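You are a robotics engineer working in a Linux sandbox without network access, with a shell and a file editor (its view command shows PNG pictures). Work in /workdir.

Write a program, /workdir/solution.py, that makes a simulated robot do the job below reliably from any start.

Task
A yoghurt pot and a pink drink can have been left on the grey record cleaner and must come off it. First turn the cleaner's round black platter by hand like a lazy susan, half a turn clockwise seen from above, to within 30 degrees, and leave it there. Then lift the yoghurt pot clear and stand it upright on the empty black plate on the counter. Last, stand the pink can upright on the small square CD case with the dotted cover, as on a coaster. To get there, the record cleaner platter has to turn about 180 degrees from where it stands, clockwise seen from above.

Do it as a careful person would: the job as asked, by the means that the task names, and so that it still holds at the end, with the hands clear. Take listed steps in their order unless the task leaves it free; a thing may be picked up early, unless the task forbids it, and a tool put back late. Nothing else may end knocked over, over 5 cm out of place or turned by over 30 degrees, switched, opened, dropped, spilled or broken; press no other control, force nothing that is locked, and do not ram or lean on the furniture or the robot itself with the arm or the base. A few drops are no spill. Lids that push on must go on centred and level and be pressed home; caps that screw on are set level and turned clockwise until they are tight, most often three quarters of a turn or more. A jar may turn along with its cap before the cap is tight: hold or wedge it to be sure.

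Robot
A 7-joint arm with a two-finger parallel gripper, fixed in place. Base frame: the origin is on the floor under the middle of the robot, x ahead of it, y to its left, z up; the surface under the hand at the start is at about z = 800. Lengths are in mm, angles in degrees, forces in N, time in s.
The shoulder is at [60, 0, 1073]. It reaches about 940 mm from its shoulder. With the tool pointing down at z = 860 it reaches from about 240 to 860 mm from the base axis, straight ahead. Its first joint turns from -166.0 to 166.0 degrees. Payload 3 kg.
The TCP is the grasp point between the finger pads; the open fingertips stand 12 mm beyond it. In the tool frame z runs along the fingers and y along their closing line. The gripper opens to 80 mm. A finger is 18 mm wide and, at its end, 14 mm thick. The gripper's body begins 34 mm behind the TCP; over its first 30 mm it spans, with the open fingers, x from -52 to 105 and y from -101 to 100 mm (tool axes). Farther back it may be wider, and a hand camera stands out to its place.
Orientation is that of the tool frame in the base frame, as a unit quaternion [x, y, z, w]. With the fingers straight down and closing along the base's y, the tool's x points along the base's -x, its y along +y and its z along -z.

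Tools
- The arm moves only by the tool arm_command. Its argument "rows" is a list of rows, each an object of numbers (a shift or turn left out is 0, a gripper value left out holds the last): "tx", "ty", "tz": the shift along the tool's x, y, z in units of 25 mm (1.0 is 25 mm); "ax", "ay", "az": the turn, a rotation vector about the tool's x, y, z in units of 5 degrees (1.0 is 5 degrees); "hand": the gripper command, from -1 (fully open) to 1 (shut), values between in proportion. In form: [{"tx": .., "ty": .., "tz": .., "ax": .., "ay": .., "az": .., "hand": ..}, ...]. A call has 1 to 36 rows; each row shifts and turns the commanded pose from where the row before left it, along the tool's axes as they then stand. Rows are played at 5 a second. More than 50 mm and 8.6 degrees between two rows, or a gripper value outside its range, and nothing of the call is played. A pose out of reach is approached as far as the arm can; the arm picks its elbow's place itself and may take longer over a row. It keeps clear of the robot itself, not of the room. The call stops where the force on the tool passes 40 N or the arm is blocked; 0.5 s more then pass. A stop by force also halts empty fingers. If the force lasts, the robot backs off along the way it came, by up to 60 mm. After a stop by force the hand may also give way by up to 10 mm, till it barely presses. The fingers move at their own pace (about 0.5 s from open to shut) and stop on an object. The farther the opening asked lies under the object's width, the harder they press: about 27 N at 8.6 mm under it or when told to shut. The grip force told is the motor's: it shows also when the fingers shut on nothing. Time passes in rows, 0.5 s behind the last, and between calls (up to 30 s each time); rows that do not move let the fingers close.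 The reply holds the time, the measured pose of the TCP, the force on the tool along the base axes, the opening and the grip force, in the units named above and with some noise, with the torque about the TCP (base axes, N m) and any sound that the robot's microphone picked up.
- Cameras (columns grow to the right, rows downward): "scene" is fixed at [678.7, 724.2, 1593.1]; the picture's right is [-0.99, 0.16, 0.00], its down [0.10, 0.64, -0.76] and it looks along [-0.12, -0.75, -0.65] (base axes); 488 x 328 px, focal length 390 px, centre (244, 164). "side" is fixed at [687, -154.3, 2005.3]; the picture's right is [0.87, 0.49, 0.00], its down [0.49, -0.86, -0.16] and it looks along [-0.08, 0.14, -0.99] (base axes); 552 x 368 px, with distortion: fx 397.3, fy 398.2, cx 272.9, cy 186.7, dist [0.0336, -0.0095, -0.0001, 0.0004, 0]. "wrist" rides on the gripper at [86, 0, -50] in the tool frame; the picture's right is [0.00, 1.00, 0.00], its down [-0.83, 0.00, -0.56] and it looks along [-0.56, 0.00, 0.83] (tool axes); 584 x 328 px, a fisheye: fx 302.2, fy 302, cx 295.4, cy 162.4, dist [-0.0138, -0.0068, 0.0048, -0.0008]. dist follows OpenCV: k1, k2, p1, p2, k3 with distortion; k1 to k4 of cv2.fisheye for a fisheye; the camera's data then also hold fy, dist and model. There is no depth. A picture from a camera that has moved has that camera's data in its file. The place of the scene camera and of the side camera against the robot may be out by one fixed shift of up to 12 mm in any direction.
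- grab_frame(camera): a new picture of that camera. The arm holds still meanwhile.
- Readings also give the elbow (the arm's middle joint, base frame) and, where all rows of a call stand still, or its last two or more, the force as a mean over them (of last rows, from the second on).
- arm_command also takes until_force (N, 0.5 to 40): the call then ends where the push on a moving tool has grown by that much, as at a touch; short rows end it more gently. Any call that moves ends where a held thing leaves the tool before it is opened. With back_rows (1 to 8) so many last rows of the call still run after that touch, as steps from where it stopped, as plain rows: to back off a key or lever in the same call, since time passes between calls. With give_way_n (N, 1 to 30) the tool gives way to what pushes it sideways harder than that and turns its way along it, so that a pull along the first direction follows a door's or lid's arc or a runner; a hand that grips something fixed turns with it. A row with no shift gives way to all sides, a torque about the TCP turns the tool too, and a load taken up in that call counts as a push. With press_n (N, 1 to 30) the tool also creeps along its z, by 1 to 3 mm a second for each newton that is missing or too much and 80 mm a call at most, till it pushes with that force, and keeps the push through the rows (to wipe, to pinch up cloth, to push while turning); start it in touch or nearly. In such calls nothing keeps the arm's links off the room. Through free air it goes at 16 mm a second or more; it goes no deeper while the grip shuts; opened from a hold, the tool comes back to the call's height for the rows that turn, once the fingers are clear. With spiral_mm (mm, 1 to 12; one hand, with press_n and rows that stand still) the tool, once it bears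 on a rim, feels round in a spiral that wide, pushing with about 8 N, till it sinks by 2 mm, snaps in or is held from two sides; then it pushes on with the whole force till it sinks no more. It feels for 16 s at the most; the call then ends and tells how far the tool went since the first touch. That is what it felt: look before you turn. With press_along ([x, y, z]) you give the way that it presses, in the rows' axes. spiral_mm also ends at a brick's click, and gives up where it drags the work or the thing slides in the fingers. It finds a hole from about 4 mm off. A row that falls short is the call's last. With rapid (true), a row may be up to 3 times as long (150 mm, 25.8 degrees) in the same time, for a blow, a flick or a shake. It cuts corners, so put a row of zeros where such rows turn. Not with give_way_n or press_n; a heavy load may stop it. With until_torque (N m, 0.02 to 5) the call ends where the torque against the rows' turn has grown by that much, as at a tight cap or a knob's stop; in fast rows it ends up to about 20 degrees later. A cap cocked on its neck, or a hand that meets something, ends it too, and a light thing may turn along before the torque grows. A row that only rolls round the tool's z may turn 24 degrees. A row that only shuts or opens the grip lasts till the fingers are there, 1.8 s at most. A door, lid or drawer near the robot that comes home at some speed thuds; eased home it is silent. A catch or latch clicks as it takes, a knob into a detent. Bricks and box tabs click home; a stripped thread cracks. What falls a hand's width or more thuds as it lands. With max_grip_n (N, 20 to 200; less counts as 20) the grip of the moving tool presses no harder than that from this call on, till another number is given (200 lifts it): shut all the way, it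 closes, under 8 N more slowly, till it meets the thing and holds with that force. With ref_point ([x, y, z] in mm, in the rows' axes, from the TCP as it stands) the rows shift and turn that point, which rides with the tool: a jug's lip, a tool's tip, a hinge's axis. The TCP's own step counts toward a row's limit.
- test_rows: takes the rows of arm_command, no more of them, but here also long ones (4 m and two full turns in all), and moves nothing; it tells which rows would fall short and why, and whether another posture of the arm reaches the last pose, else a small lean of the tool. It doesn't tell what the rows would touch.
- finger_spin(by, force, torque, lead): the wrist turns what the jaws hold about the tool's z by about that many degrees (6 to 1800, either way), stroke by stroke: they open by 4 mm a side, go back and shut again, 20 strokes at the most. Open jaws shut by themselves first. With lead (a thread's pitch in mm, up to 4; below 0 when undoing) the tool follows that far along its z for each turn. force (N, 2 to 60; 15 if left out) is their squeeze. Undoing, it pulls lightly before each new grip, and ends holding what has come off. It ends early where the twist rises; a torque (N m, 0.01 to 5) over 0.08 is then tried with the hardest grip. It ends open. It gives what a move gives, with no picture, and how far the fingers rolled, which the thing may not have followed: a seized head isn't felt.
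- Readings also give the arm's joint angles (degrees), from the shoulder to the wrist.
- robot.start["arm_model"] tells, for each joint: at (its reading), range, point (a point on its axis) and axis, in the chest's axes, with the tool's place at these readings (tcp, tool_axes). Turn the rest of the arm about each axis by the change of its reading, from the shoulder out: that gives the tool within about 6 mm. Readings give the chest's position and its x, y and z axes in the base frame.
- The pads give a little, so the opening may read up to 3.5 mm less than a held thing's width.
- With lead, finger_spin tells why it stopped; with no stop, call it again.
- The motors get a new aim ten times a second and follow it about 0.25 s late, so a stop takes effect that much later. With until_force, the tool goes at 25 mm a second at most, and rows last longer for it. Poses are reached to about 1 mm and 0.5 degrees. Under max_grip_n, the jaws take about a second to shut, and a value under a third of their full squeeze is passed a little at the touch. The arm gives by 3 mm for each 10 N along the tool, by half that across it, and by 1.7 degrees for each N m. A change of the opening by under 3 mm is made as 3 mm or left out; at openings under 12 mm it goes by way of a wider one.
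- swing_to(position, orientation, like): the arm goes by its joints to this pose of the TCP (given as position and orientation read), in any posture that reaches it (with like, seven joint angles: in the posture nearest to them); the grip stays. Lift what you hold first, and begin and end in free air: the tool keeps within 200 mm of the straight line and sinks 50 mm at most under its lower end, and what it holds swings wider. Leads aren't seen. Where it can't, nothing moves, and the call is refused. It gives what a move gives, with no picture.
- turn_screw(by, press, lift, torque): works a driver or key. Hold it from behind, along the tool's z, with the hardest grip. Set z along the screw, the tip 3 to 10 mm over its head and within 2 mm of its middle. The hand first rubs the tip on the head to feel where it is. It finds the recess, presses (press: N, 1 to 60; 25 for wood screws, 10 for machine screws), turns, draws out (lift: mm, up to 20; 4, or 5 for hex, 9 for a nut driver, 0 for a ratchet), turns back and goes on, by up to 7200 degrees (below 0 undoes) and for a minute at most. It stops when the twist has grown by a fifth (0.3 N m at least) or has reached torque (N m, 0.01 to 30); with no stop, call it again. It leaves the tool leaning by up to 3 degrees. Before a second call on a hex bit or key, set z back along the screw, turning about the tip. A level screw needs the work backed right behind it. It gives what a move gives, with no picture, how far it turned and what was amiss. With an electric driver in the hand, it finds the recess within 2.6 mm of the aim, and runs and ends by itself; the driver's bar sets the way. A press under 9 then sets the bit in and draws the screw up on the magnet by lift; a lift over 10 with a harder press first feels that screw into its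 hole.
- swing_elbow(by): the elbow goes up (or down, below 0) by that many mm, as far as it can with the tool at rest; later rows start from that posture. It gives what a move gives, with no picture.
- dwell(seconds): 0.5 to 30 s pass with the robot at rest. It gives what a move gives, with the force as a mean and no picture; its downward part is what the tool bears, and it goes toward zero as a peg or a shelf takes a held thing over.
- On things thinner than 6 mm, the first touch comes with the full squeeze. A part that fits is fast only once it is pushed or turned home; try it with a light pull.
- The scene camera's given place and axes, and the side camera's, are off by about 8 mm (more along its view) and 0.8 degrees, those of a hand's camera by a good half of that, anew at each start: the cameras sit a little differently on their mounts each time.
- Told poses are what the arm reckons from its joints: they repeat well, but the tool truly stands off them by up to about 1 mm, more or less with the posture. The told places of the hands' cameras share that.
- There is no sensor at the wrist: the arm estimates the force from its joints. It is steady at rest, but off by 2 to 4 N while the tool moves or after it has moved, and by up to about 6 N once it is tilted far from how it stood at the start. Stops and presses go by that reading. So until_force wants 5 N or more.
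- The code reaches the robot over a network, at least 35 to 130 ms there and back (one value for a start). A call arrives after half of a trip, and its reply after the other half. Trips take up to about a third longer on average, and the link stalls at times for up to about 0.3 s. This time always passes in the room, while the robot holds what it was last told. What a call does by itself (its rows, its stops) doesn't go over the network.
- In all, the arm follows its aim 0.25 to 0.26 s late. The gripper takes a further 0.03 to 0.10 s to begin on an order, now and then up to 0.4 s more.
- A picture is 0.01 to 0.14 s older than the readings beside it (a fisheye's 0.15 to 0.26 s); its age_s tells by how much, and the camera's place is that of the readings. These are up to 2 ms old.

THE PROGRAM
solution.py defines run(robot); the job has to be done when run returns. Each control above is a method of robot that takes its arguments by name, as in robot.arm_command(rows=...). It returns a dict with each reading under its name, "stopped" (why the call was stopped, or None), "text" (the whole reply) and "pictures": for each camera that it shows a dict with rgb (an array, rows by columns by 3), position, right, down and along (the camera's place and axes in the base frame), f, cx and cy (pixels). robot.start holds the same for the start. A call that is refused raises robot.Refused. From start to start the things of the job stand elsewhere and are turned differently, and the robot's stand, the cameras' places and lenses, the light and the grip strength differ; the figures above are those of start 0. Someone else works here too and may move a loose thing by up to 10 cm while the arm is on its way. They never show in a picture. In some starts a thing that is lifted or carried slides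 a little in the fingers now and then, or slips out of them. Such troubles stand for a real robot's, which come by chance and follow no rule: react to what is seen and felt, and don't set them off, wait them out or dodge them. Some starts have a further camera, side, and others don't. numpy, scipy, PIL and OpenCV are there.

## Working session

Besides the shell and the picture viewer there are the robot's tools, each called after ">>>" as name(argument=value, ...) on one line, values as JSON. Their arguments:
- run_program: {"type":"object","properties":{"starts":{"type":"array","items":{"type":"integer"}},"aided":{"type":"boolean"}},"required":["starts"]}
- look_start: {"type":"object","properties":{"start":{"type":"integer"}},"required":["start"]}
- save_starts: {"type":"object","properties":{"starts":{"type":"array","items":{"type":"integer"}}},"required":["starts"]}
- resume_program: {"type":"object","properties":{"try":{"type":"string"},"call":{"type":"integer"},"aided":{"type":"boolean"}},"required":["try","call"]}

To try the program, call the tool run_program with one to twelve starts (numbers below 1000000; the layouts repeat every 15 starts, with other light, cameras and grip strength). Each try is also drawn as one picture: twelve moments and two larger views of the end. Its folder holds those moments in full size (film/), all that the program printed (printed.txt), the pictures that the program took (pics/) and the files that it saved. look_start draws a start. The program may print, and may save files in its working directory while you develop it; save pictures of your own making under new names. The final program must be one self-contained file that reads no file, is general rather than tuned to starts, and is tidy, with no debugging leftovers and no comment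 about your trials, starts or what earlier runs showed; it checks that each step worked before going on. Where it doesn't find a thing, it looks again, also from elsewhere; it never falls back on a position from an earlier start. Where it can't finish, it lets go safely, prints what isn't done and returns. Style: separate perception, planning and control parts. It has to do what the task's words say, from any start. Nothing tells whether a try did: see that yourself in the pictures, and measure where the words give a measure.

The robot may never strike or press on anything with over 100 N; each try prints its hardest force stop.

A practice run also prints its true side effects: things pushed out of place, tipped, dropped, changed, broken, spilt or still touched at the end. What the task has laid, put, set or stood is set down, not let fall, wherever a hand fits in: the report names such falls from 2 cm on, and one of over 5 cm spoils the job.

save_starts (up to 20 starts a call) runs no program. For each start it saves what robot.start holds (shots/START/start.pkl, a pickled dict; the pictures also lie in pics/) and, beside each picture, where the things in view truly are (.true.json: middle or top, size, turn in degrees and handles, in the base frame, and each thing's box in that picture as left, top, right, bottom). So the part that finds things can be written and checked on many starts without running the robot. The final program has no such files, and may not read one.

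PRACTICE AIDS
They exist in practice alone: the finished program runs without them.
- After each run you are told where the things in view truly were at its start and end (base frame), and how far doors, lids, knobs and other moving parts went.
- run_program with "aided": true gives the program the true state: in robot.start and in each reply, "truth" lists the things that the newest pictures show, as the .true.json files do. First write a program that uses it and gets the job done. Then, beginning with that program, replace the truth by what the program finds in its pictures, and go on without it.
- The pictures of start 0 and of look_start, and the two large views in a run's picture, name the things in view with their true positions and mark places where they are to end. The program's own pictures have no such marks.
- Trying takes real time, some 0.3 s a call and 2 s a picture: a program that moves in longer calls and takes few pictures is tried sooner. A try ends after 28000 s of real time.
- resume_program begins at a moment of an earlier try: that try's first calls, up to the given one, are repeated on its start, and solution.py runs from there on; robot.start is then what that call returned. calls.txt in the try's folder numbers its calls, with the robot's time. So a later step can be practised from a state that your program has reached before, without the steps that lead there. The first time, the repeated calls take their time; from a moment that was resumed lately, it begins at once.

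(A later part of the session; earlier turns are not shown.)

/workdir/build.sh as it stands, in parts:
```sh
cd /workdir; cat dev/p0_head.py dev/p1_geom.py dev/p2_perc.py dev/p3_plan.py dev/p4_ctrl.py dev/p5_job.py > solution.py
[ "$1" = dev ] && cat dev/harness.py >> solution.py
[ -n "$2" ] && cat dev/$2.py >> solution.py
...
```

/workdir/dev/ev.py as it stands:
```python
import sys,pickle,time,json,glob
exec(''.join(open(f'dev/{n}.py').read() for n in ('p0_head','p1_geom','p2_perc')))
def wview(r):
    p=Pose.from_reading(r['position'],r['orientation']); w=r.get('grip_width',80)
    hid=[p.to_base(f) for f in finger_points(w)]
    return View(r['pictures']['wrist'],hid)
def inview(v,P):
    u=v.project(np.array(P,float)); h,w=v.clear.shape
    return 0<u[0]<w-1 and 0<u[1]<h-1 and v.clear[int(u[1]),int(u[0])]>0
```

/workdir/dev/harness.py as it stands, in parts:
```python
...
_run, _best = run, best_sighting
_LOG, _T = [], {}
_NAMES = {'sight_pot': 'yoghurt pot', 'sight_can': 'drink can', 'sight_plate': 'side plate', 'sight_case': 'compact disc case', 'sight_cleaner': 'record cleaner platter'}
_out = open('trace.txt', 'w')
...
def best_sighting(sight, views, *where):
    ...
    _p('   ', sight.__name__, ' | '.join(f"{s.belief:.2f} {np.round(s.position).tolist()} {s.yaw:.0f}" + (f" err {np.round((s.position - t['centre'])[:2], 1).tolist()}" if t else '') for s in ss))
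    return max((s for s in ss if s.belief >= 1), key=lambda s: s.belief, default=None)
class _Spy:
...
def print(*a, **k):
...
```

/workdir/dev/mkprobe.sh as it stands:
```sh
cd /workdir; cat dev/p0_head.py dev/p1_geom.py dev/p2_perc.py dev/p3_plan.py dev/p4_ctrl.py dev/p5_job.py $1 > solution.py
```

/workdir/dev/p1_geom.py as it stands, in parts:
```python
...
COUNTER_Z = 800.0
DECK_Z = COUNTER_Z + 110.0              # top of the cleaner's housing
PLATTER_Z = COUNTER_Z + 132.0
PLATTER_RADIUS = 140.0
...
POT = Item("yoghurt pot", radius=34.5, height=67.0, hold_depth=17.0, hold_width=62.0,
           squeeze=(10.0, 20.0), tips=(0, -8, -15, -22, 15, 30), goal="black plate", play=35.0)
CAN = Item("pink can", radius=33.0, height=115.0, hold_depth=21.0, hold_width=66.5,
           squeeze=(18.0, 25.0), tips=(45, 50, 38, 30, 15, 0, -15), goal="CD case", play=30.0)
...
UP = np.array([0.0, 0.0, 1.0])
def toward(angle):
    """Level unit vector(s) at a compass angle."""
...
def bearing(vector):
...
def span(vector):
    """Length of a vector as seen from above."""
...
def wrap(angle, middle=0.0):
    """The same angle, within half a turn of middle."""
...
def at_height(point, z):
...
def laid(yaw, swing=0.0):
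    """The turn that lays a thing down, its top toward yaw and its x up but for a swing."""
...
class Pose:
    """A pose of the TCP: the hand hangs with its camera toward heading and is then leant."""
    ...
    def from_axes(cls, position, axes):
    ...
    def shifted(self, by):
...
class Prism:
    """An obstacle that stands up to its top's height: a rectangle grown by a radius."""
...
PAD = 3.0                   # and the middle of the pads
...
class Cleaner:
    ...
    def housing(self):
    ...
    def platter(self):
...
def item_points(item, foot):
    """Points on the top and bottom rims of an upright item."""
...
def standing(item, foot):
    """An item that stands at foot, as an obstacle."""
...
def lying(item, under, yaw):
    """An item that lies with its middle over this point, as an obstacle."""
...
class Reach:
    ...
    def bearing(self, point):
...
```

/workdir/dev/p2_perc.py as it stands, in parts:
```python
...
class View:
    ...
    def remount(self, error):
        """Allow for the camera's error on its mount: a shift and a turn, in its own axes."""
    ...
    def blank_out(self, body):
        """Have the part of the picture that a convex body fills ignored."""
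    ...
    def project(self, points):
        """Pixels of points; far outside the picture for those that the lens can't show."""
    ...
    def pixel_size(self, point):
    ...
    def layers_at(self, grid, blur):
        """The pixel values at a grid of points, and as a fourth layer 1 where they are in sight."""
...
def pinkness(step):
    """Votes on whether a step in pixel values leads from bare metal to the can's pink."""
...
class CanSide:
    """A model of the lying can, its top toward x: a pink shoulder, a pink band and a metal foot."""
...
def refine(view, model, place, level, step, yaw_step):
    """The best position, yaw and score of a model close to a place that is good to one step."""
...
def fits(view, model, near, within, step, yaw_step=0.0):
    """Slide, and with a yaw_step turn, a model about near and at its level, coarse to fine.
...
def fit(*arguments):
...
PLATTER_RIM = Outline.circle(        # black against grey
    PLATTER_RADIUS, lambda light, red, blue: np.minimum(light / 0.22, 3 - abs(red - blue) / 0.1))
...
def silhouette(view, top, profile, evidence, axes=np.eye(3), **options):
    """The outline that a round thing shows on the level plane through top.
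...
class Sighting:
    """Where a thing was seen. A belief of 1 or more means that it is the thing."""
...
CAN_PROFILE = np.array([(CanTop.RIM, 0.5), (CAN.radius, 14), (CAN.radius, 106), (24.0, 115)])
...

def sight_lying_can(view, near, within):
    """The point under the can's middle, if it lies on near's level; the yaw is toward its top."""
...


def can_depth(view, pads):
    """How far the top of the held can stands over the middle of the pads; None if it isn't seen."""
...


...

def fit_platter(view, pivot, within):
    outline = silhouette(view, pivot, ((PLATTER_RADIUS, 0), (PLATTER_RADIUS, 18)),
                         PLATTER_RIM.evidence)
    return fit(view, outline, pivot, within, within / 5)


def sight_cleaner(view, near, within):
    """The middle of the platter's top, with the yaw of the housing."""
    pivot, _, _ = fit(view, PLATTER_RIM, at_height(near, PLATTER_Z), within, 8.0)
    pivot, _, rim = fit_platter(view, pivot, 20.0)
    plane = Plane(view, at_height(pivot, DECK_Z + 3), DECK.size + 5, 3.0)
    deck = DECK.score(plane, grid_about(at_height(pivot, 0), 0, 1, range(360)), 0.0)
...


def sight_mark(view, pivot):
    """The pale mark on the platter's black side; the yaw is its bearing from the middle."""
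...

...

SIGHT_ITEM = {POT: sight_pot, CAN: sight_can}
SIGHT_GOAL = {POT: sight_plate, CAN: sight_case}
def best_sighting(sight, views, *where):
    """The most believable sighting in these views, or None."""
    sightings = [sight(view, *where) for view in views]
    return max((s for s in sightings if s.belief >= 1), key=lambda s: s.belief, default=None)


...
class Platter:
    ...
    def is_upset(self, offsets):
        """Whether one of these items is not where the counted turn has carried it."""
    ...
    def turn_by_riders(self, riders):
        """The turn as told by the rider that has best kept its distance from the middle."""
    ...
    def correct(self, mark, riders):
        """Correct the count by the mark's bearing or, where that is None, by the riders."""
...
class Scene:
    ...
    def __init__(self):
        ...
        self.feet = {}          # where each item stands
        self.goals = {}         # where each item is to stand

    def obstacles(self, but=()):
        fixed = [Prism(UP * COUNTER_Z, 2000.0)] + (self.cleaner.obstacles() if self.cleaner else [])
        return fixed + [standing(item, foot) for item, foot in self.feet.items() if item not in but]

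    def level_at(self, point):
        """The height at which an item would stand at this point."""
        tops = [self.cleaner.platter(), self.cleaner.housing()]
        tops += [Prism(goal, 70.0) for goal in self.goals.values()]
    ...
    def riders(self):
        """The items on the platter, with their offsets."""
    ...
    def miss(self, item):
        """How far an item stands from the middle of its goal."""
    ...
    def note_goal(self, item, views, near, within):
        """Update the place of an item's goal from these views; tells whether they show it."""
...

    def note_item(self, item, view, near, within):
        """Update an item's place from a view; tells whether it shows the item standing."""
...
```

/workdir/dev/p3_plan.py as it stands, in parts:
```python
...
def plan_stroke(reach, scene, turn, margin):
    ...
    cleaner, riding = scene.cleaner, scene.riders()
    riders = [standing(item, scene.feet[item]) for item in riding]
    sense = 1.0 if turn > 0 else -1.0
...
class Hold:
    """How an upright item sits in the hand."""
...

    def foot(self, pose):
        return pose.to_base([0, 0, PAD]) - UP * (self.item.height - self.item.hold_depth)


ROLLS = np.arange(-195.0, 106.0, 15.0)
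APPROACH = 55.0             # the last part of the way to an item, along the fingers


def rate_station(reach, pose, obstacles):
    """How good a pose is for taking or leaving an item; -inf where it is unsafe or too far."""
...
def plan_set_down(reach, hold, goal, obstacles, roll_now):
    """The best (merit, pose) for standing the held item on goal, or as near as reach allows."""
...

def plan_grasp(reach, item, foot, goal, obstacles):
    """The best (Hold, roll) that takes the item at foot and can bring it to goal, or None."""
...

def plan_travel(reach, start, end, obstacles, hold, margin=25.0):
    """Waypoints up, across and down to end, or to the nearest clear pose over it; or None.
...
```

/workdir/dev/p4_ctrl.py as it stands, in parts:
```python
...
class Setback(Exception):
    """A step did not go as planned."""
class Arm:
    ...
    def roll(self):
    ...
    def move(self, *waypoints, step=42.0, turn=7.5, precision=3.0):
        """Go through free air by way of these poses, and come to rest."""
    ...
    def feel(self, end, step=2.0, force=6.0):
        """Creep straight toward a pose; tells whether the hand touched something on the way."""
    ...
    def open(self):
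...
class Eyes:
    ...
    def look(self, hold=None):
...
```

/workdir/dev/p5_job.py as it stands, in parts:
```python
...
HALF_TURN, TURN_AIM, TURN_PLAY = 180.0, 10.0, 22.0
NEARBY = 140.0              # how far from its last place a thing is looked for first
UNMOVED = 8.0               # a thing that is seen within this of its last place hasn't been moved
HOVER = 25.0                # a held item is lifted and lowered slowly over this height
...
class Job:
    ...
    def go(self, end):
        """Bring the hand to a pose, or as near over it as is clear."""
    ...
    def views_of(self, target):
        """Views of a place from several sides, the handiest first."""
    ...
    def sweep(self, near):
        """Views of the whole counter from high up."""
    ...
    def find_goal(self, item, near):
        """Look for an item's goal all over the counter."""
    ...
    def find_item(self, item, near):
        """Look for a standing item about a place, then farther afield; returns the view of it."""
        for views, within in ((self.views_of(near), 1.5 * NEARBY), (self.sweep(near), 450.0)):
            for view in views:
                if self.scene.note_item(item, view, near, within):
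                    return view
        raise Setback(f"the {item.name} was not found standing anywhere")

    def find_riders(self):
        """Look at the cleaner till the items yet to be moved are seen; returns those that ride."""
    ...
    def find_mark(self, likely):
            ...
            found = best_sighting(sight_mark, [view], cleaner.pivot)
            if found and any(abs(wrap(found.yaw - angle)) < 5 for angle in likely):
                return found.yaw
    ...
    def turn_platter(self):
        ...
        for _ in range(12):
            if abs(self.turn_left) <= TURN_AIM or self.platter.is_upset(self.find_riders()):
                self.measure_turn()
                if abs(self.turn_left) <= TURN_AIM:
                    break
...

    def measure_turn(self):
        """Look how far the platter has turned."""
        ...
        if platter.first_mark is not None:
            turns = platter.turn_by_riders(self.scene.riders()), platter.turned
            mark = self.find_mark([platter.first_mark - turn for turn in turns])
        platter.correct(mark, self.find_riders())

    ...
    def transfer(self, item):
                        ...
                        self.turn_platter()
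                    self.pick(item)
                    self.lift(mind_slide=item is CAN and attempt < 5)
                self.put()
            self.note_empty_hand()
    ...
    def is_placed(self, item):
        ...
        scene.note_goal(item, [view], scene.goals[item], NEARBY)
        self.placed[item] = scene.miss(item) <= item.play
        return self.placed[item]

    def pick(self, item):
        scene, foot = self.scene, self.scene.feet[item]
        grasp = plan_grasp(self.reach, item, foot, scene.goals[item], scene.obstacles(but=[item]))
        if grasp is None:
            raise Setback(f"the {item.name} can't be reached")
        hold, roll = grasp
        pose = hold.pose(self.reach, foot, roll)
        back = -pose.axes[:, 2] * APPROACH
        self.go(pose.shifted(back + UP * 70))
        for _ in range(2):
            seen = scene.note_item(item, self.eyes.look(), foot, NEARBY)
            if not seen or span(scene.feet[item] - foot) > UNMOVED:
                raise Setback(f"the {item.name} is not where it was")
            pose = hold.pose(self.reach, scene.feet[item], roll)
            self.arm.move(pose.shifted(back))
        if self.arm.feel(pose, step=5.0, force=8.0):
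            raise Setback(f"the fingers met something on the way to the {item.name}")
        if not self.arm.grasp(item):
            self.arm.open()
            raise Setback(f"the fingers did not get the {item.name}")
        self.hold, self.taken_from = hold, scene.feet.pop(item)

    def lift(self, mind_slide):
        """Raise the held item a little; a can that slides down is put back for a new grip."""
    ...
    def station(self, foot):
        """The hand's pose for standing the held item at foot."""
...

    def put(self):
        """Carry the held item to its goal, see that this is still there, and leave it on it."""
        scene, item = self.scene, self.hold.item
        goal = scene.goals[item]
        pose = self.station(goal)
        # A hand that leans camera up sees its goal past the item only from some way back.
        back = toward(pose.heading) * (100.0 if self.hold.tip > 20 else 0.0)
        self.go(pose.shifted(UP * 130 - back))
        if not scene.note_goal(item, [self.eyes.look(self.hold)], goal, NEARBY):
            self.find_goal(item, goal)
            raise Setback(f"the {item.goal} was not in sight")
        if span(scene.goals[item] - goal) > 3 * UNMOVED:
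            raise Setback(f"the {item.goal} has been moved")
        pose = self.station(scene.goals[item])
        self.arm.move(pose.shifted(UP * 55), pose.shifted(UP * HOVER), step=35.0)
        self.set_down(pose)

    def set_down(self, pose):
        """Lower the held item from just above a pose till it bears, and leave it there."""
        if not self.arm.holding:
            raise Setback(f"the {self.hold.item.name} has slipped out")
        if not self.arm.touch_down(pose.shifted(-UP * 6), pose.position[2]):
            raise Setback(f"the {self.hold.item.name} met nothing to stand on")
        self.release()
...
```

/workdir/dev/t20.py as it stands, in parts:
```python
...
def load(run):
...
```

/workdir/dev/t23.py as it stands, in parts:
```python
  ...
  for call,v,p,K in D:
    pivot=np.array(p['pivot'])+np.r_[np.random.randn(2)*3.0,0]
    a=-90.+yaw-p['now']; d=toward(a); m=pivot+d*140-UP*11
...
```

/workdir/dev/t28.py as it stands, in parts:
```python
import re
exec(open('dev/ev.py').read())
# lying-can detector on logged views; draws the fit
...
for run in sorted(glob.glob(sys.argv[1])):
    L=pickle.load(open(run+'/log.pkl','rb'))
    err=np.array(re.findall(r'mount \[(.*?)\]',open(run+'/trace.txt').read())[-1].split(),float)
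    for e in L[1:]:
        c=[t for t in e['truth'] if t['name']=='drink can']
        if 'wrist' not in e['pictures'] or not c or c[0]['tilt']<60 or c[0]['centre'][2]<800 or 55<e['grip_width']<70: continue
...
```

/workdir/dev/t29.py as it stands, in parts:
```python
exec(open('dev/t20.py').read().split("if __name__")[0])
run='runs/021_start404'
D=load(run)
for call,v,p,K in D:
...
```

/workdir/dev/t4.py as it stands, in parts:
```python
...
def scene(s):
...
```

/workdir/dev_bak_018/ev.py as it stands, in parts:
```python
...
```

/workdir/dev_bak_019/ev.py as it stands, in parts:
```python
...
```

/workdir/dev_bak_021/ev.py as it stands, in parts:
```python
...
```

```bash
cd /workdir && python3 - <<'EOF'
import re
p='dev/p2_perc.py'; s=open(p).read()
s=s.replace('''def fit_platter(view, pivot, within):
    outline = silhouette(view, pivot, ((PLATTER_RADIUS, 0), (PLATTER_RADIUS, 18)),
                         PLATTER_RIM.evidence)
    return fit(view, outline, pivot, within, within / 5)


''','')
s=s.replace('''    pivot, _, rim = fit_platter(view, pivot, 20.0)
''','''    outline = silhouette(view, pivot, ((PLATTER_RADIUS, 0), (PLATTER_RADIUS, 18)),
                         PLATTER_RIM.evidence)
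    pivot, _, rim = fit(view, outline, pivot, 20.0, 4.0)
''')
a=s.index('def sight_mark'); b=s.index('SIGHT_ITEM =')
s=s[:a]+'''def mark_contrast(view, rim, outward):
    """How much each place on the platter's side stands out as a pale spot, degree by degree."""
    # Three bands round the platter: the edge of its top, its side, and the deck at its foot.
    bands = [[rim - outward * inward for inward in (4, 8, 12)],
             [rim - UP * depth for depth in (8, 11, 14)],
             [rim + outward * aside - UP * 22 for aside in (5, 9, 13)]]
    layers = view.layers_at(np.vstack(bands), 0.6).reshape(3, 3, 360, 4).mean(axis=1)
    light, seen = layers[..., 0], layers[1, :, 3] > 0.99

    def beside(values, offsets):
        return np.mean([np.roll(values, offset, axis=-1) for offset in offsets], axis=0)

    flanks = np.maximum(beside(light, (4, 5, 6)), beside(light, (-4, -5, -6)))
    top, side, deck = beside(light, (-1, 0, 1)) - flanks
    glare = np.maximum(np.maximum(top, deck), 0) + np.maximum(flanks[1] - flanks[0] - 0.2, 0)
    return (side - glare) * (beside(seen, range(-6, 7)) == 1)


def sight_mark(view, pivot):
    """The pale mark on the platter's black side; the yaw is its bearing from the middle."""
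    outward = toward(np.arange(360.0))
    rim = pivot + outward * PLATTER_RADIUS
    contrast = np.max([mark_contrast(view, rim + UP * rise, outward) for rise in (-4, 0, 4)], 0)
    to_camera = view.origin - rim
    facing = (to_camera * outward).sum(axis=1) / np.linalg.norm(to_camera, axis=1)
    contrast *= facing / view.pixel_size(rim) > 0.2
    best = int(np.argmax(contrast))
    return Sighting(rim[best], contrast[best] / 0.4, float(best))


'''+s[b:]
s=s.replace('''    """The most believable sighting in these views, or None."""
    sightings = [sight(view, *where) for view in views]
    return max((s for s in sightings if s.belief >= 1), key=lambda s: s.belief, default=None)
''','''    """Of the believable sightings in these views the one amid the others, or None."""
    found = [s for s in (sight(view, *where) for view in views) if s.belief >= 1]
    return min(found, default=None,
               key=lambda one: sum(span(one.position - s.position) for s in found) - one.belief)
''')
open(p,'w').write(s)
p='dev/harness.py'; s=open(p).read()
s=s.replace("    return max((s for s in ss if s.belief >= 1), key=lambda s: s.belief, default=None)","    return _best(lambda s: s, ss)")
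open(p,'w').write(s)
EOF
sed -i 's/np.random.randn(2)\*3.0/np.random.randn(2)*2.0/' dev/t23.py
python3 dev/t29.py; time python3 dev/t23.py 'runs/021_*' && time python3 dev/t23.py 'runs/01[89]_*'
```

```text
8 [338.0, 748.0, 932.0] -0.0 [2.07, 2.15, 2.27, 2.27, 2.2, 1.85, 2.27]
12 [338.0, 748.0, 932.0] -0.0 [2.26, 2.26, 2.24, 2.28, 2.17, 1.34, 2.3]
68 [338.0, 748.0, 932.0] 209.6 [1.95, 2.07, 1.98, 1.67, 2.14, 1.44, 0.69]
87 [338.0, 748.0, 932.0] 209.6 [1.85, 1.91, 1.94, 1.47, 2.04, 1.39, 0.53]
113 [338.0, 748.0, 932.0] 181.8 [2.73, 2.68, 2.79, 2.75, 2.62, 2.08, 1.32]
166 [338.0, 748.0, 932.0] 183.6 [2.49, 2.48, 2.57, 2.46, 2.5, 1.9, 1.18]
41 low pos [(0.37, 3.6, 0.23, '404', 87.0), (1.04, -0.2, 0.29, '402', 27.0), (1.88, 0.0, 0.64, '403', 12.0), (1.97, 2.9, 0.44, '401', 65.0), (1.98, 1.0, 0.39, '400', 8.0), (2.03, 1.0, 0.4, '405', 8.0), (2.04, 1.0, 0.41, '401', 8.0), (2.05, -1.0, 0.41, '402', 8.0), (2.05, -0.4, 0.25, '404', 68.0), (2.13, 0.3, 0.26, '400', 73.0), (2.14, -1.0, 0.57, '400', 12.0), (2.15, 1.9, 0.43, '401', 84.0), (2.16, 1.0, 0.59, '404', 12.0), (2.24, 1.0, 0.42, '403', 8.0), (2.25, 0.0, 0.39, '404', 8.0), (2.32, 0.0, 0.6, '405', 12.0), (2.34, 0.0, 0.61, '401', 12.0), (2.35, -0.5, 0.36, '401', 37.0), (2.38, 0.6, 0.34, '404', 166.0), (2.39, -4.1, 0.39, '405', 37.0), (2.39, 1.0, 0.61, '402', 12.0), (2.4, -0.4, 0.34, '404', 44.0), (2.65, -1.7, 0.56, '400', 83.0), (2.66, -0.6, 0.41, '403', 37.0), (2.69, -0.2, 0.36, '404', 113.0)]
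errs [0.8 1.9 4.1] [1.98000002 2.3900001  2.95000005]
273 high neg [(2.39, 87.0, '405', 37.0), (1.41, -116.0, '401', 141.0), (0.83, -123.0, '403', 82.0), (0.67, 162.0, '404', 19.0), (0.67, -146.0, '404', 94.0), (0.56, 167.0, '401', 78.0), (0.51, -91.0, '404', 177.0), (0.5, -75.0, '404', 100.0), (0.5, -133.0, '402', 19.0), (0.48, -126.0, '402', 93.0), (0.46, -135.0, '403', 78.0), (0.43, -162.0, '401', 61.0), (0.37, -122.0, '402', 81.0), (0.37, -151.0, '405', 100.0), (0.36, -114.0, '402', 101.0), (0.35, -144.0, '401', 32.0), (0.34, -106.0, '403', 61.0), (0.32, 138.0, '402', 108.0), (0.3, -45.0, '403', 84.0), (0.3, -67.0, '403', 65.0), (0.3, -115.0, '404', 50.0), (0.29, -123.0, '403', 137.0), (0.29, -129.0, '403', 30.0), (0.29, -131.0, '403', 63.0), (0.26, -111.0, '401', 80.0)]
23 low pos [(1.81, -2.0, 0.4, '211', 8.0), (1.84, 1.0, 0.42, '312', 8.0), (1.89, 1.0, 0.42, '308', 8.0), (1.93, 1.0, 0.42, '210', 8.0), (2.09, 0.0, 0.41, '201', 8.0), (2.09, 1.0, 0.4, '200', 8.0), (2.09, 3.0, 0.41, '207', 8.0), (2.12, -1.0, 0.4, '302', 8.0), (2.12, 0.0, 0.4, '205', 8.0), (2.13, 1.0, 0.41, '209', 8.0), (2.16, -1.0, 0.23, '202', 23.0), (2.17, -1.0, 0.39, '208', 8.0), (2.21, -1.0, 0.41, '305', 8.0), (2.21, 0.0, 0.41, '204', 8.0), (2.21, 0.0, 0.42, '300', 8.0), (2.23, -0.7, 0.28, '207', 23.0), (2.25, 0.0, 0.39, '206', 8.0), (2.25, 1.0, 0.41, '314', 8.0), (2.27, 0.2, 0.29, '312', 25.0), (2.3, -0.5, 0.28, '203', 23.0), (2.31, -1.0, 0.39, '203', 8.0), (2.35, -1.1, 0.29, '308', 23.0), (2.42, -2.0, 0.39, '202', 8.0)]
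errs [1.   1.82 3.  ] [1.89799998 2.17000008 2.30799994]
390 high neg [(0.94, -130.0, '205', 2.0), (0.88, 128.0, '210', 24.0), (0.78, -134.0, '302', 2.0), (0.5, -145.0, '314', 24.0), (0.5, -152.0, '204', 23.0), (0.42, -157.0, '312', 48.0), (0.41, -99.0, '308', 15.0), (0.31, 133.0, '209', 16.0), (0.27, -165.0, '209', 2.0), (0.26, -82.0, '200', 15.0), (0.25, -154.0, '200', 24.0), (0.23, 178.0, '208', 42.0), (0.23, -109.0, '305', 26.0), (0.21, -129.0, '312', 44.0), (0.2, -155.0, '206', 2.0), (0.18, -107.0, '203', 15.0), (0.18, -118.0, '312', 2.0), (0.17, 127.0, '206', 24.0), (0.17, -100.0, '207', 31.0), (0.16, -134.0, '210', 2.0), (0.16, -177.0, '300', 2.0), (0.15, 151.0, '314', 16.0), (0.15, -72.0, '210', 15.0), (0.15, -108.0, '203', 31.0), (0.15, -134.0, '314', 2.0)]
real	0m9.910s
user	0m9.285s
sys	0m0.815s

real	0m12.494s
user	0m12.291s
sys	0m0.388s
```

```bash
cd /workdir && python3 - <<'EOF'
p='dev/p5_job.py'; s=open(p).read()
s=s.replace('''            if abs(self.turn_left) <= TURN_AIM or self.platter.is_upset(self.find_riders()):
                self.measure_turn()
''','''            riders = self.find_riders()
            if abs(self.turn_left) <= TURN_AIM or self.platter.is_upset(riders):
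                self.measure_turn(riders)
''')
s=s.replace('''    def measure_turn(self):''','''    def measure_turn(self, riders):''')
s=s.replace("platter.turn_by_riders(self.scene.riders()), platter.turned","platter.turn_by_riders(riders), platter.turned")
s=s.replace("platter.correct(mark, self.find_riders())","platter.correct(mark, riders)")
s=s.replace("abs(wrap(found.yaw - angle)) < 5","abs(wrap(found.yaw - angle)) < 6")
open(p,'w').write(s)
EOF
cat > dev/t30.py <<'EOF'
import re
exec(open('dev/ev.py').read())
# unrolled strips of the lying can (true top to the right)
tiles=[]
for run in sorted(glob.glob(sys.argv[1])):
    L=pickle.load(open(run+'/log.pkl','rb'))
    err=np.array(re.findall(r'mount \[(.*?)\]',open(run+'/trace.txt').read())[-1].split(),float)
    for e in L[1:]:
        c=[t for t in e['truth'] if t['name']=='drink can']
        if 'wrist' not in e['pictures'] or not c or c[0]['tilt']<60 or c[0]['centre'][2]<800 or 55<e['grip_width']<70: continue
        v=wview(e).remount(err); m=np.array(c[0]['centre'])
        if not inview(v,m): continue
        print(c[0])
        yaw=312.
        x=np.arange(-80,80,.4); y=np.arange(-50,50,.4)
        X,Y=np.meshgrid(x,y)
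        P=m+X[...,None]*toward(yaw)+Y[...,None]*toward(yaw+90)+UP*26
        im=cv2.remap(v.rgb,v.project(P).astype(np.float32),None,cv2.INTER_CUBIC)
        im=np.clip(im*1.2,0,255).astype(np.uint8)[...,::-1].copy(); cv2.putText(im,str(e['call']),(5,14),0,.5,(0,255,255),1); tiles.append(im)
while len(tiles)%3: tiles.append(tiles[0]*0)
cv2.imwrite('v/a.png',np.vstack([np.hstack(tiles[i:i+3]) for i in range(0,len(tiles),3)]))
EOF
python3 dev/t30.py runs/021_start401 | tail -1
```

```text
{'name': 'drink can', 'centre': [801.0, 333.0, 837.0], 'size': [66.0, 66.0, 115.0], 'yaw': 33.0, 'tilt': 84, 'foot_top_z': [787.0, 887.0]}
```

View /workdir/v/a.png

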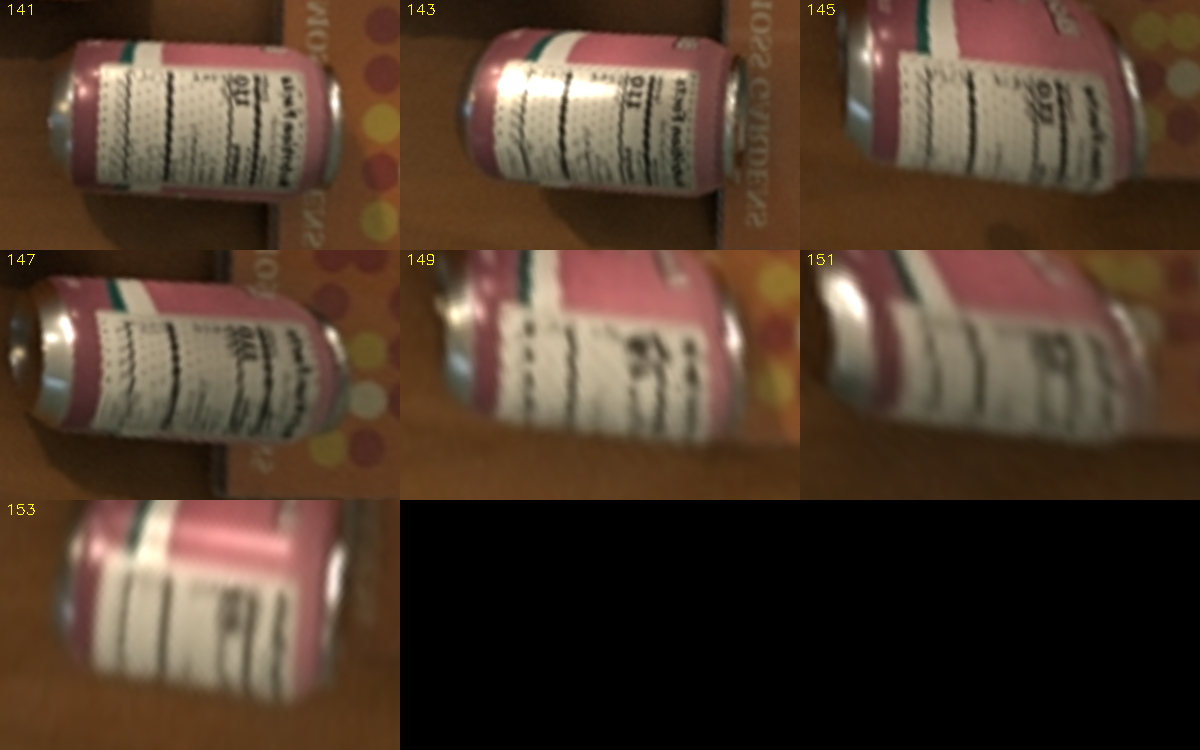

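```bash
cd /workdir && python3 - <<'EOF'
p='dev/p2_perc.py'; s=open(p).read()
a=s.index('def sight_lying_can'); b=s.index('def can_depth')
s=s[:a]+'''def footness(view, middle, yaw):
    """How much the lying can's end toward yaw looks like its foot: a pink band, then bare metal."""
    axes = laid(yaw)
    to_camera = (view.origin - middle - toward(yaw) * CAN.height / 2) @ axes
    arc = toward(bearing(to_camera) + np.arange(-40.0, 41.0, 5.0))
    rings = [arc * radius + UP * (CAN.height / 2 - inward)
             for radius, inward in ((CAN.radius, 16.5), (31.0, 8.5))]
    band, taper = view.layers_at(middle + np.array(rings) @ axes.T, 0.5)
    votes = pinkness((band - taper)[:, :3]) * (band[:, 3] * taper[:, 3] > 0.99)
    return votes.mean() * max(0.1, 0.6 + to_camera[2] / np.linalg.norm(to_camera))


def sight_lying_can(view, near, within):
    """The point under the can's middle, if it lies on near's level; the yaw is toward its top."""
    sightings = []
    for ridge, yaw, pink in fits(view, CanSide(), near + UP * 63.0, within, 4.0, 10.0):
        middle = at_height(ridge, near[2] + CAN.radius)
        for step in (8.0, 3.0):
            outline = silhouette(view, middle, CAN_PROFILE - [0, CAN.height / 2],
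                                 lambda light, red, blue: np.linalg.norm(
                                     [light / 0.8, red / 0.25, blue / 0.25], axis=0),
                                 laid(yaw), widest_gap=4.0)
            middle, turn, edge = refine(view, outline, at_height(middle, 0), middle[2], step, step)
            yaw += turn
        yaw = min((yaw, yaw + 180.0), key=lambda end: footness(view, middle, end))
        sightings.append(Sighting(at_height(middle, near[2]), pink * edge / 0.37, yaw))
    return max(sightings, key=lambda sighting: sighting.belief)


'''+s[b:]
s=s.replace('''        self.goals = {}         # where each item is to stand

    def obstacles(self, but=()):
        fixed = [Prism(UP * COUNTER_Z, 2000.0)] + (self.cleaner.obstacles() if self.cleaner else [])
        return fixed + [standing(item, foot) for item, foot in self.feet.items() if item not in but]
''','''        self.fallen = {}        # of an item that lies there instead, the bearing of its top
        self.goals = {}         # where each item is to stand

    def body(self, item):
        if item in self.fallen:
            return lying(item, self.feet[item], self.fallen[item])
        return standing(item, self.feet[item])

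    def obstacles(self, but=()):
        fixed = [Prism(UP * COUNTER_Z, 2000.0)] + (self.cleaner.obstacles() if self.cleaner else [])
        return fixed + [self.body(item) for item in self.feet if item not in but]
''')
s=s.replace("tops = [self.cleaner.platter(), self.cleaner.housing()]","tops = [self.cleaner.platter(), self.cleaner.housing()]")
a=s.index('    def note_item(')
s=s[:a]+'''    def note_item(self, item, view, near, within, fallen=False):
        """Update an item's place from a view; tells whether that shows it standing, or fallen."""
        sight = sight_lying_can if fallen else SIGHT_ITEM[item]
        levels = dict.fromkeys((near[2], PLATTER_Z, DECK_Z, COUNTER_Z + 5.0))
        for level, window in [(near[2], 15.0)] + [(level, within) for level in levels]:
            if level > view.origin[2] - item.height - 40.0:
                continue
            found = best_sighting(sight, [view], at_height(near, level), window)
            if found and abs(self.level_at(found.position) - level) <= 10:
                self.take(item)
                self.feet[item] = at_height(found.position, self.level_at(found.position))
                if fallen:
                    self.fallen[item] = found.yaw
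                return True
        return False

    def take(self, item):
        """Forget where an item is; returns that place."""
        self.fallen.pop(item, None)
        return self.feet.pop(item, None)


'''
open(p,'w').write(s)

p='dev/p3_plan.py'; s=open(p).read()
s=s.replace("riders = [standing(item, scene.feet[item]) for item in riding]","riders = [scene.body(item) for item in riding]")
s=s.replace('''    def foot(self, pose):
''','''    def lying_pose(self, under, yaw, swing):
        """The hand's pose on the item as it lies, swung about the item's axis from straight up."""
        item, turn = self.item, laid(yaw, swing)
        axes = turn @ Pose(np.zeros(3), 0.0, toward(0.0) * self.tip).axes
        pads = under + UP * item.radius + turn[:, 2] * (item.height / 2 - item.hold_depth)
        return Pose.from_axes(pads - axes[:, 2] * 2 * PAD, axes)

    def foot(self, pose):
''')
a=s.index('def plan_grasp'); b=s.index('def plan_travel')
s=s[:a]+'''def grasp_pose(reach, scene, hold, angle):
    """The hand's pose on an item; the angle is its roll or, on a fallen item, its swing."""
    item = hold.item
    if item in scene.fallen:
        return hold.lying_pose(scene.feet[item], scene.fallen[item], angle)
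    return hold.pose(reach, scene.feet[item], angle)


def plan_grasp(reach, scene, item):
    """The best (Hold, angle) that takes an item and can stand it on its goal, or None."""
    tips, angles = (FALLEN_TIPS, SWINGS) if item in scene.fallen else (item.tips, ROLLS)
    obstacles, found = scene.obstacles(but=[item]), []
    for rank, tip in enumerate(tips):
        hold = Hold(item, tip)
        natural = -180.0 if tip > 0 else 0.0
        onward, _ = plan_set_down(reach, hold, scene.goals[item], obstacles, natural)
        for angle in angles:
            merit = rate_station(reach, grasp_pose(reach, scene, hold, angle), obstacles) + onward
            if np.isfinite(merit):
                found.append((merit - 3 * rank - 0.1 * abs(angle - natural), hold, angle))
    return max(found, key=lambda entry: entry[0])[1:] if found else None


'''+s[b:]
s=s.replace('''ROLLS = np.arange(-195.0, 106.0, 15.0)
''','''ROLLS = np.arange(-195.0, 106.0, 15.0)
SWINGS, FALLEN_TIPS = (0.0, -10.0, 10.0, -20.0, 20.0), (-45, -52, -60, -38)
''')
open(p,'w').write(s)

p='dev/p5_job.py'; s=open(p).read()
s=s.replace('''        """Look for a standing item about a place, then farther afield; returns the view of it."""
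        for views, within in ((self.views_of(near), 1.5 * NEARBY), (self.sweep(near), 450.0)):
            for view in views:
                if self.scene.note_item(item, view, near, within):
                    return view
        raise Setback(f"the {item.name} was not found standing anywhere")
''','''        """Look for an item about a place, then farther afield; returns the view that shows it."""
        for views, within in ((self.views_of(near), 1.5 * NEARBY), (self.sweep(near), 450.0)):
            views, again = itertools.tee(views)
            for view in views:
                if self.scene.note_item(item, view, near, within):
                    return view
            for view in again if item is CAN else ():
                if self.scene.note_item(item, view, near, within, fallen=True):
                    return view
        raise Setback(f"the {item.name} was not found")
''')
s=s.replace('''                    self.pick(item)
                    self.lift(mind_slide=item is CAN and attempt < 5)
''','''                    upright = item not in self.scene.fallen
                    self.pick(item)
                    self.lift(mind_slide=item is CAN and upright and attempt < 5)
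''')
s=s.replace("self.placed[item] = scene.miss(item) <= item.play","self.placed[item] = item not in scene.fallen and scene.miss(item) <= item.play")
a=s.index('    def pick(self'); b=s.index('    def lift(self')
s=s[:a]+'''    def pick(self, item):
        scene, grasp = self.scene, plan_grasp(self.reach, self.scene, item)
        if grasp is None:
            raise Setback(f"the {item.name} can't be reached")
        planned = pose = grasp_pose(self.reach, scene, *grasp)
        back = -pose.axes[:, 2] * APPROACH
        self.go(pose.shifted(back + UP * 70))
        for _ in range(2):
            view = self.eyes.look()
            seen = scene.note_item(item, view, scene.feet[item], NEARBY, item in scene.fallen)
            pose = grasp_pose(self.reach, scene, *grasp)
            if not seen or np.linalg.norm(pose.position - planned.position) > UNMOVED:
                raise Setback(f"the {item.name} is not where it was")
            self.arm.move(pose.shifted(back))
        if self.arm.feel(pose, step=5.0, force=8.0):
            raise Setback(f"the fingers met something on the way to the {item.name}")
        if not self.arm.grasp(item):
            self.arm.open()
            raise Setback(f"the fingers did not get the {item.name}")
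        self.hold, self.taken_from = grasp[0], scene.take(item)
        self.platter.seats.pop(item, None)

'''+s[b:]
a=s.index('    def put(self'); b=s.index('    def set_down(self')
s=s[:a]+'''    def put(self):
        """Carry the held item to its goal and leave it on it."""
        scene, item = self.scene, self.hold.item
        pose = self.station(scene.goals[item])
        # A hand that leans camera up sees its goal past the item only from some way back.
        back = toward(pose.heading) * (100.0 if self.hold.tip > 20 else 0.0)
        self.go(pose.shifted(UP * 130 - back))
        if self.hold.tip not in FALLEN_TIPS:    # there the item hides its goal altogether
            self.check_goal(item)
        pose = self.station(scene.goals[item])
        self.arm.move(pose.shifted(UP * 55), pose.shifted(UP * HOVER), step=35.0)
        self.set_down(pose)

    def check_goal(self, item):
        """See that the held item's goal is still in its place."""
        goal = self.scene.goals[item]
        if not self.scene.note_goal(item, [self.eyes.look(self.hold)], goal, NEARBY):
            self.find_goal(item, goal)
            raise Setback(f"the {item.goal} was not in sight")
        if span(self.scene.goals[item] - goal) > 3 * UNMOVED:
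            raise Setback(f"the {item.goal} has been moved")

'''+s[b:]
open(p,'w').write(s)
p='dev/harness.py'; s=open(p).read()
s=s.replace("'sight_can': 'drink can',","'sight_can': 'drink can', 'sight_lying_can': 'drink can',")
open(p,'w').write(s)
EOF
bash build.sh && python3 dev/t28.py runs/021_start401 140; sed -n '/^136 /,/^141 /p' runs/021_start401/trace.txt | cut -c1-260; cat dev/probe.py
```

```text
401 141 2.07 [ 2. -2.] 136 true 33.0 84 0.6s px1.10
401 143 2.12 [ 1. -0.] 136 true 33.0 84 0.6s px1.04
401 145 1.58 [2. 2.] 312 true 33.0 84 0.6s px1.19
401 147 1.22 [1. 0.] 496 true 33.0 84 0.6s px1.19
401 149 1.60 [1. 2.] 306 true 33.0 84 0.5s px2.05
401 151 0.89 [2. 4.] 306 true 33.0 84 0.6s px2.48
401 153 1.83 [5. 8.] 500 true 33.0 84 0.5s px2.37
136 arm 7  t 329.9 [403.5, 757.9, 1053.2] F [-0.3, 0.1, -4.6] w 65.8 gf 26.1 q [74, 37, -9, 85, 15, 13, -191]  
137 look wrist
      TRUE drink can [405.0, 759.0, 990.0] -> [405.0, 760.0, 1014.0] tilt 0
    depth 22.5 true 20.4
138 arm 30  t 335.3 [740.2, 356.7, 1084.8] F [0.9, 0.8, 0.3] w 59.8 gf 0.0 q [42, 24, -15, 102, 20, 9, -195] stopped in row 19: the held thing left the tool ['heard: thud']
  >> Setback: the arm was stopped (stopped in row 19: the held thing left the tool; the commanded pose is now the measured one).
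139 arm 4 {'max_grip_n': 20.0} t 336.9 [740.1, 356.8, 1084.8] F [1.2, 1.2, 0.2] w 79.8 gf 0.1 q [42, 24, -14, 102, 20, 9, -195]  
140 arm 8  t 339.2 [704.0, 338.0, 1071.1] F [0.5, 0.4, 1.9] w 79.8 gf 0.1 q [46, 19, -19, 107, 14, 21, -190]  
141 look wrist

def run(robot):
    robot.start.setdefault("arm_model", {"point": [[0,0,0],[60,0,0]]}); robot.start.setdefault("pictures", {})
    job = Job(robot); arm = job.arm; sc = job.scene
    sc.cleaner = Cleaner(np.array([374., 713., 932.]), 45.0)
    sc.feet[POT] = np.array([246., 304., 806.]); sc.goals[CAN] = np.array([878., 255., 810.])
    job.hold = Hold(CAN, 45); arm.opening = CAN.hold_width - 6.5
    pose = job.station(sc.goals[CAN])
    way = plan_travel(job.reach, arm.pose, pose.shifted(UP * 130 - toward(pose.heading) * 100), sc.obstacles(), job.hold)
    try: arm.move(*way, step=10.0)
    except Setback as e: print(e, arm.reading['time'], arm.pose.position)
    for i in range(4):
        r = robot.grab_frame(camera='scene'); c = [t for t in r['truth'] if t['name'] == 'drink can']
        print(c and (c[0]['centre'], c[0]['tilt'], c[0]['yaw'])); robot.dwell(seconds=0.5)
```

```bash
cd /workdir && cat > dev/t31.py <<'EOF'
import re
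exec(open('dev/ev.py').read())
tiles=[]
for run in sorted(glob.glob(sys.argv[1])):
    L=pickle.load(open(run+'/log.pkl','rb'))
    err=np.array(re.findall(r'mount \[(.*?)\]',open(run+'/trace.txt').read())[-1].split(),float)
    for e in L[1:]:
        c=[t for t in e['truth'] if t['name']=='drink can']
        if 'wrist' not in e['pictures'] or not c or c[0]['tilt']<60 or c[0]['centre'][2]<800 or 55<e['grip_width']<70: continue
        v=wview(e).remount(err); m=np.array(c[0]['centre'])
        if not inview(v,m): continue
        s=sight_lying_can(v,at_height(m,800),20.); mid=s.position+UP*33
        yaw=s.yaw if abs(wrap(s.yaw-312))<90 else s.yaw+180
        axes=laid(yaw); tc=(v.origin-mid)@axes
        d=np.arange(-8,124,.25); r=np.interp(d,CAN_PROFILE[:,1],CAN_PROFILE[:,0])
        arc=toward(bearing(tc)+np.arange(-60,60,.8))
        P=mid+(arc[:,None]*r[None,:,None]+UP*(57.5-d)[None,:,None])@axes.T
        im=cv2.remap(v.rgb,v.project(P).astype(np.float32),None,cv2.INTER_CUBIC)
        im=np.clip(im*1.2,0,255).astype(np.uint8)[...,::-1].copy()
        for k in (0,8.5,16.5,98.5,106.5,115): cv2.line(im,(int((k+8)*4),135),(int((k+8)*4),150),(0,255,0))
        cv2.putText(im,f"{e['call']} top:{footness(v,mid,yaw):.2f} foot:{footness(v,mid,yaw+180):.2f} cam{tc[2]/np.linalg.norm(tc):.2f}",(100,14),0,.5,(255,0,0),2); tiles.append(im)
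while len(tiles)%2: tiles.append(tiles[0]*0)
cv2.imwrite('v/a.png',np.vstack([np.hstack(tiles[i:i+2]) for i in range(0,len(tiles),2)]))
EOF
python3 dev/t31.py runs/021_start401
```

```text
(no output)
```

View /workdir/v/a.png

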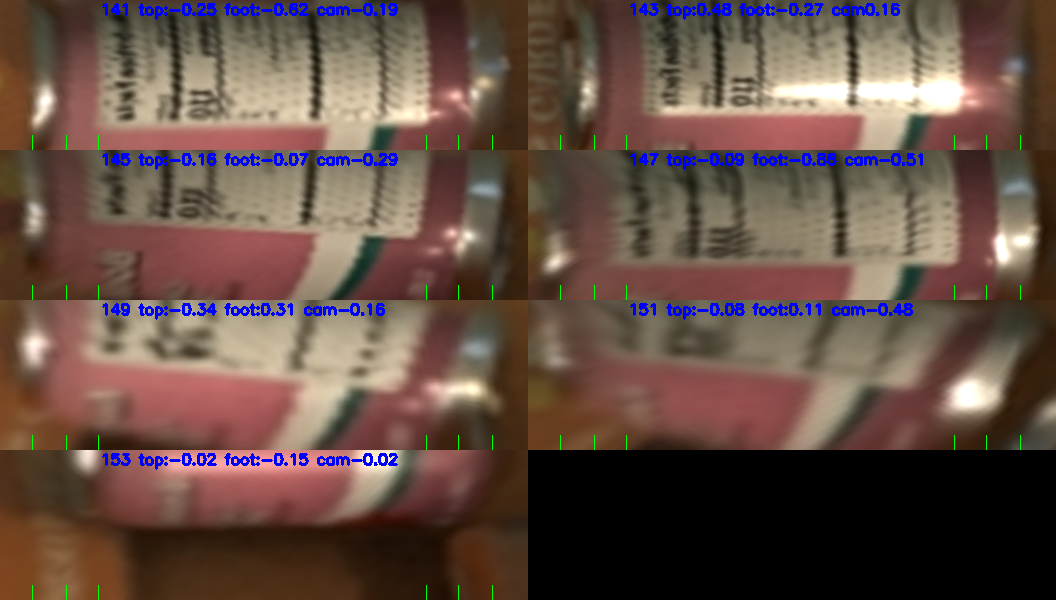

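```bash
cd /workdir && cat > dev/t32.py <<'EOF'
import re
exec(open('dev/ev.py').read())
# the can's label, unrolled from views of the standing can
d=np.arange(-2,118,.5); r=np.interp(d,CAN_PROFILE[:,1],CAN_PROFILE[:,0]); ang=np.arange(0,360,.8)
outs=[]
for pat in sys.argv[1:]:
  acc=np.zeros((len(d),len(ang),3)); wsum=np.zeros((len(d),len(ang)))
  for run in sorted(glob.glob(pat)):
    L=pickle.load(open(run+'/log.pkl','rb'))
    err=np.array(re.findall(r'mount \[(.*?)\]',open(run+'/trace.txt').read())[-1].split(),float)
    for e in L[1:]:
        c=[t for t in e['truth'] if t['name']=='drink can']
        if 'wrist' not in e['pictures'] or not c or c[0]['tilt']>2 or 55<e['grip_width']<70: continue
        v=wview(e).remount(err); m=np.array(c[0]['centre'])
        K=e['known']
        if 'yoghurt pot' in K and np.linalg.norm(np.array(K['yoghurt pot']['centre'])-v.origin)<np.linalg.norm(m-v.origin): v.blank_out(item_points(POT,np.array(K['yoghurt pot']['centre'])-UP*33))
        n=toward(ang+c[0]['yaw'])
        P=m+n[None]*r[:,None,None]+UP*(57.5-d)[:,None,None]
        ray=v.origin-P; q=(ray*n[None]).sum(-1)/np.linalg.norm(ray,axis=-1)
        px=v.project(P).astype(np.float32)
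        w=np.clip(q-0.3,0,1)**4/v.pixel_size(m)**2*(cv2.remap(v.clear,px,None,cv2.INTER_LINEAR)>.99)
        acc+=cv2.remap(v.rgb,px,None,cv2.INTER_LINEAR)*w[...,None]; wsum+=w
  im=acc/(wsum[...,None]+1e-9); outs.append(im)
np.save('dev/label.npy',outs[0])
cv2.imwrite('v/a.png',cv2.resize(np.clip(np.vstack(outs)*1.3,0,255).astype(np.uint8)[...,::-1],None,fx=2,fy=1.5))
EOF
python3 dev/t32.py 'runs/0[12][189]_*' 'runs/021_*' 'runs/019_*'
```

```text
Traceback (most recent call last):
  File "/workdir/dev/t32.py", line 9, in <module>
    L=pickle.load(open(run+'/log.pkl','rb'))
                  ~~~~^^^^^^^^^^^^^^^^^^^^^
FileNotFoundError: [Errno 2] No such file or directory: 'runs/011_start4/log.pkl'
```

View /workdir/v/a.png

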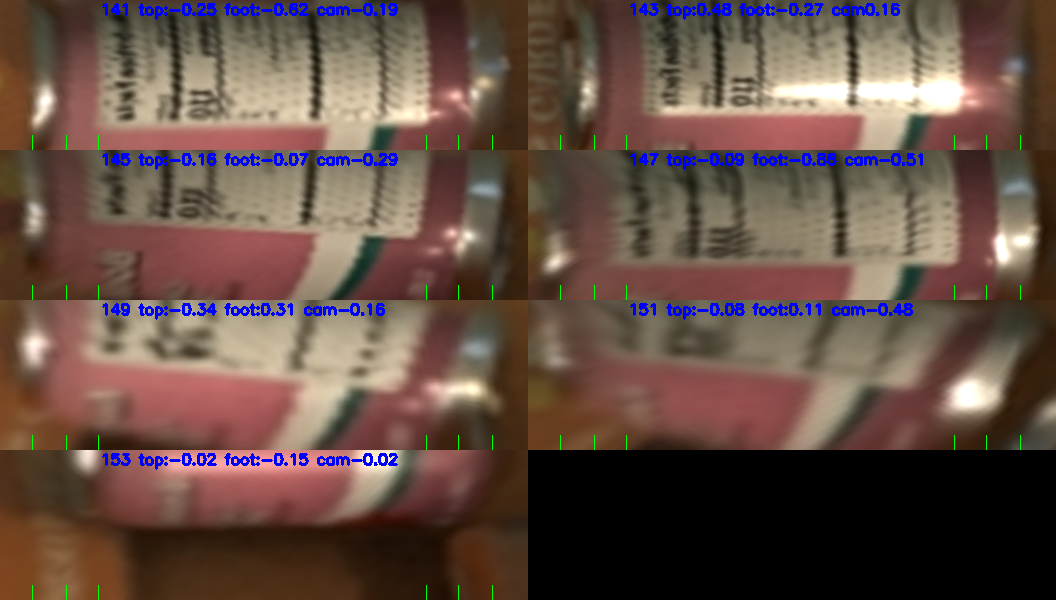

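```bash
cd /workdir && python3 dev/t32.py 'runs/018_*' 'runs/021_*' 'runs/019_*'
```

```text
(no output)
```

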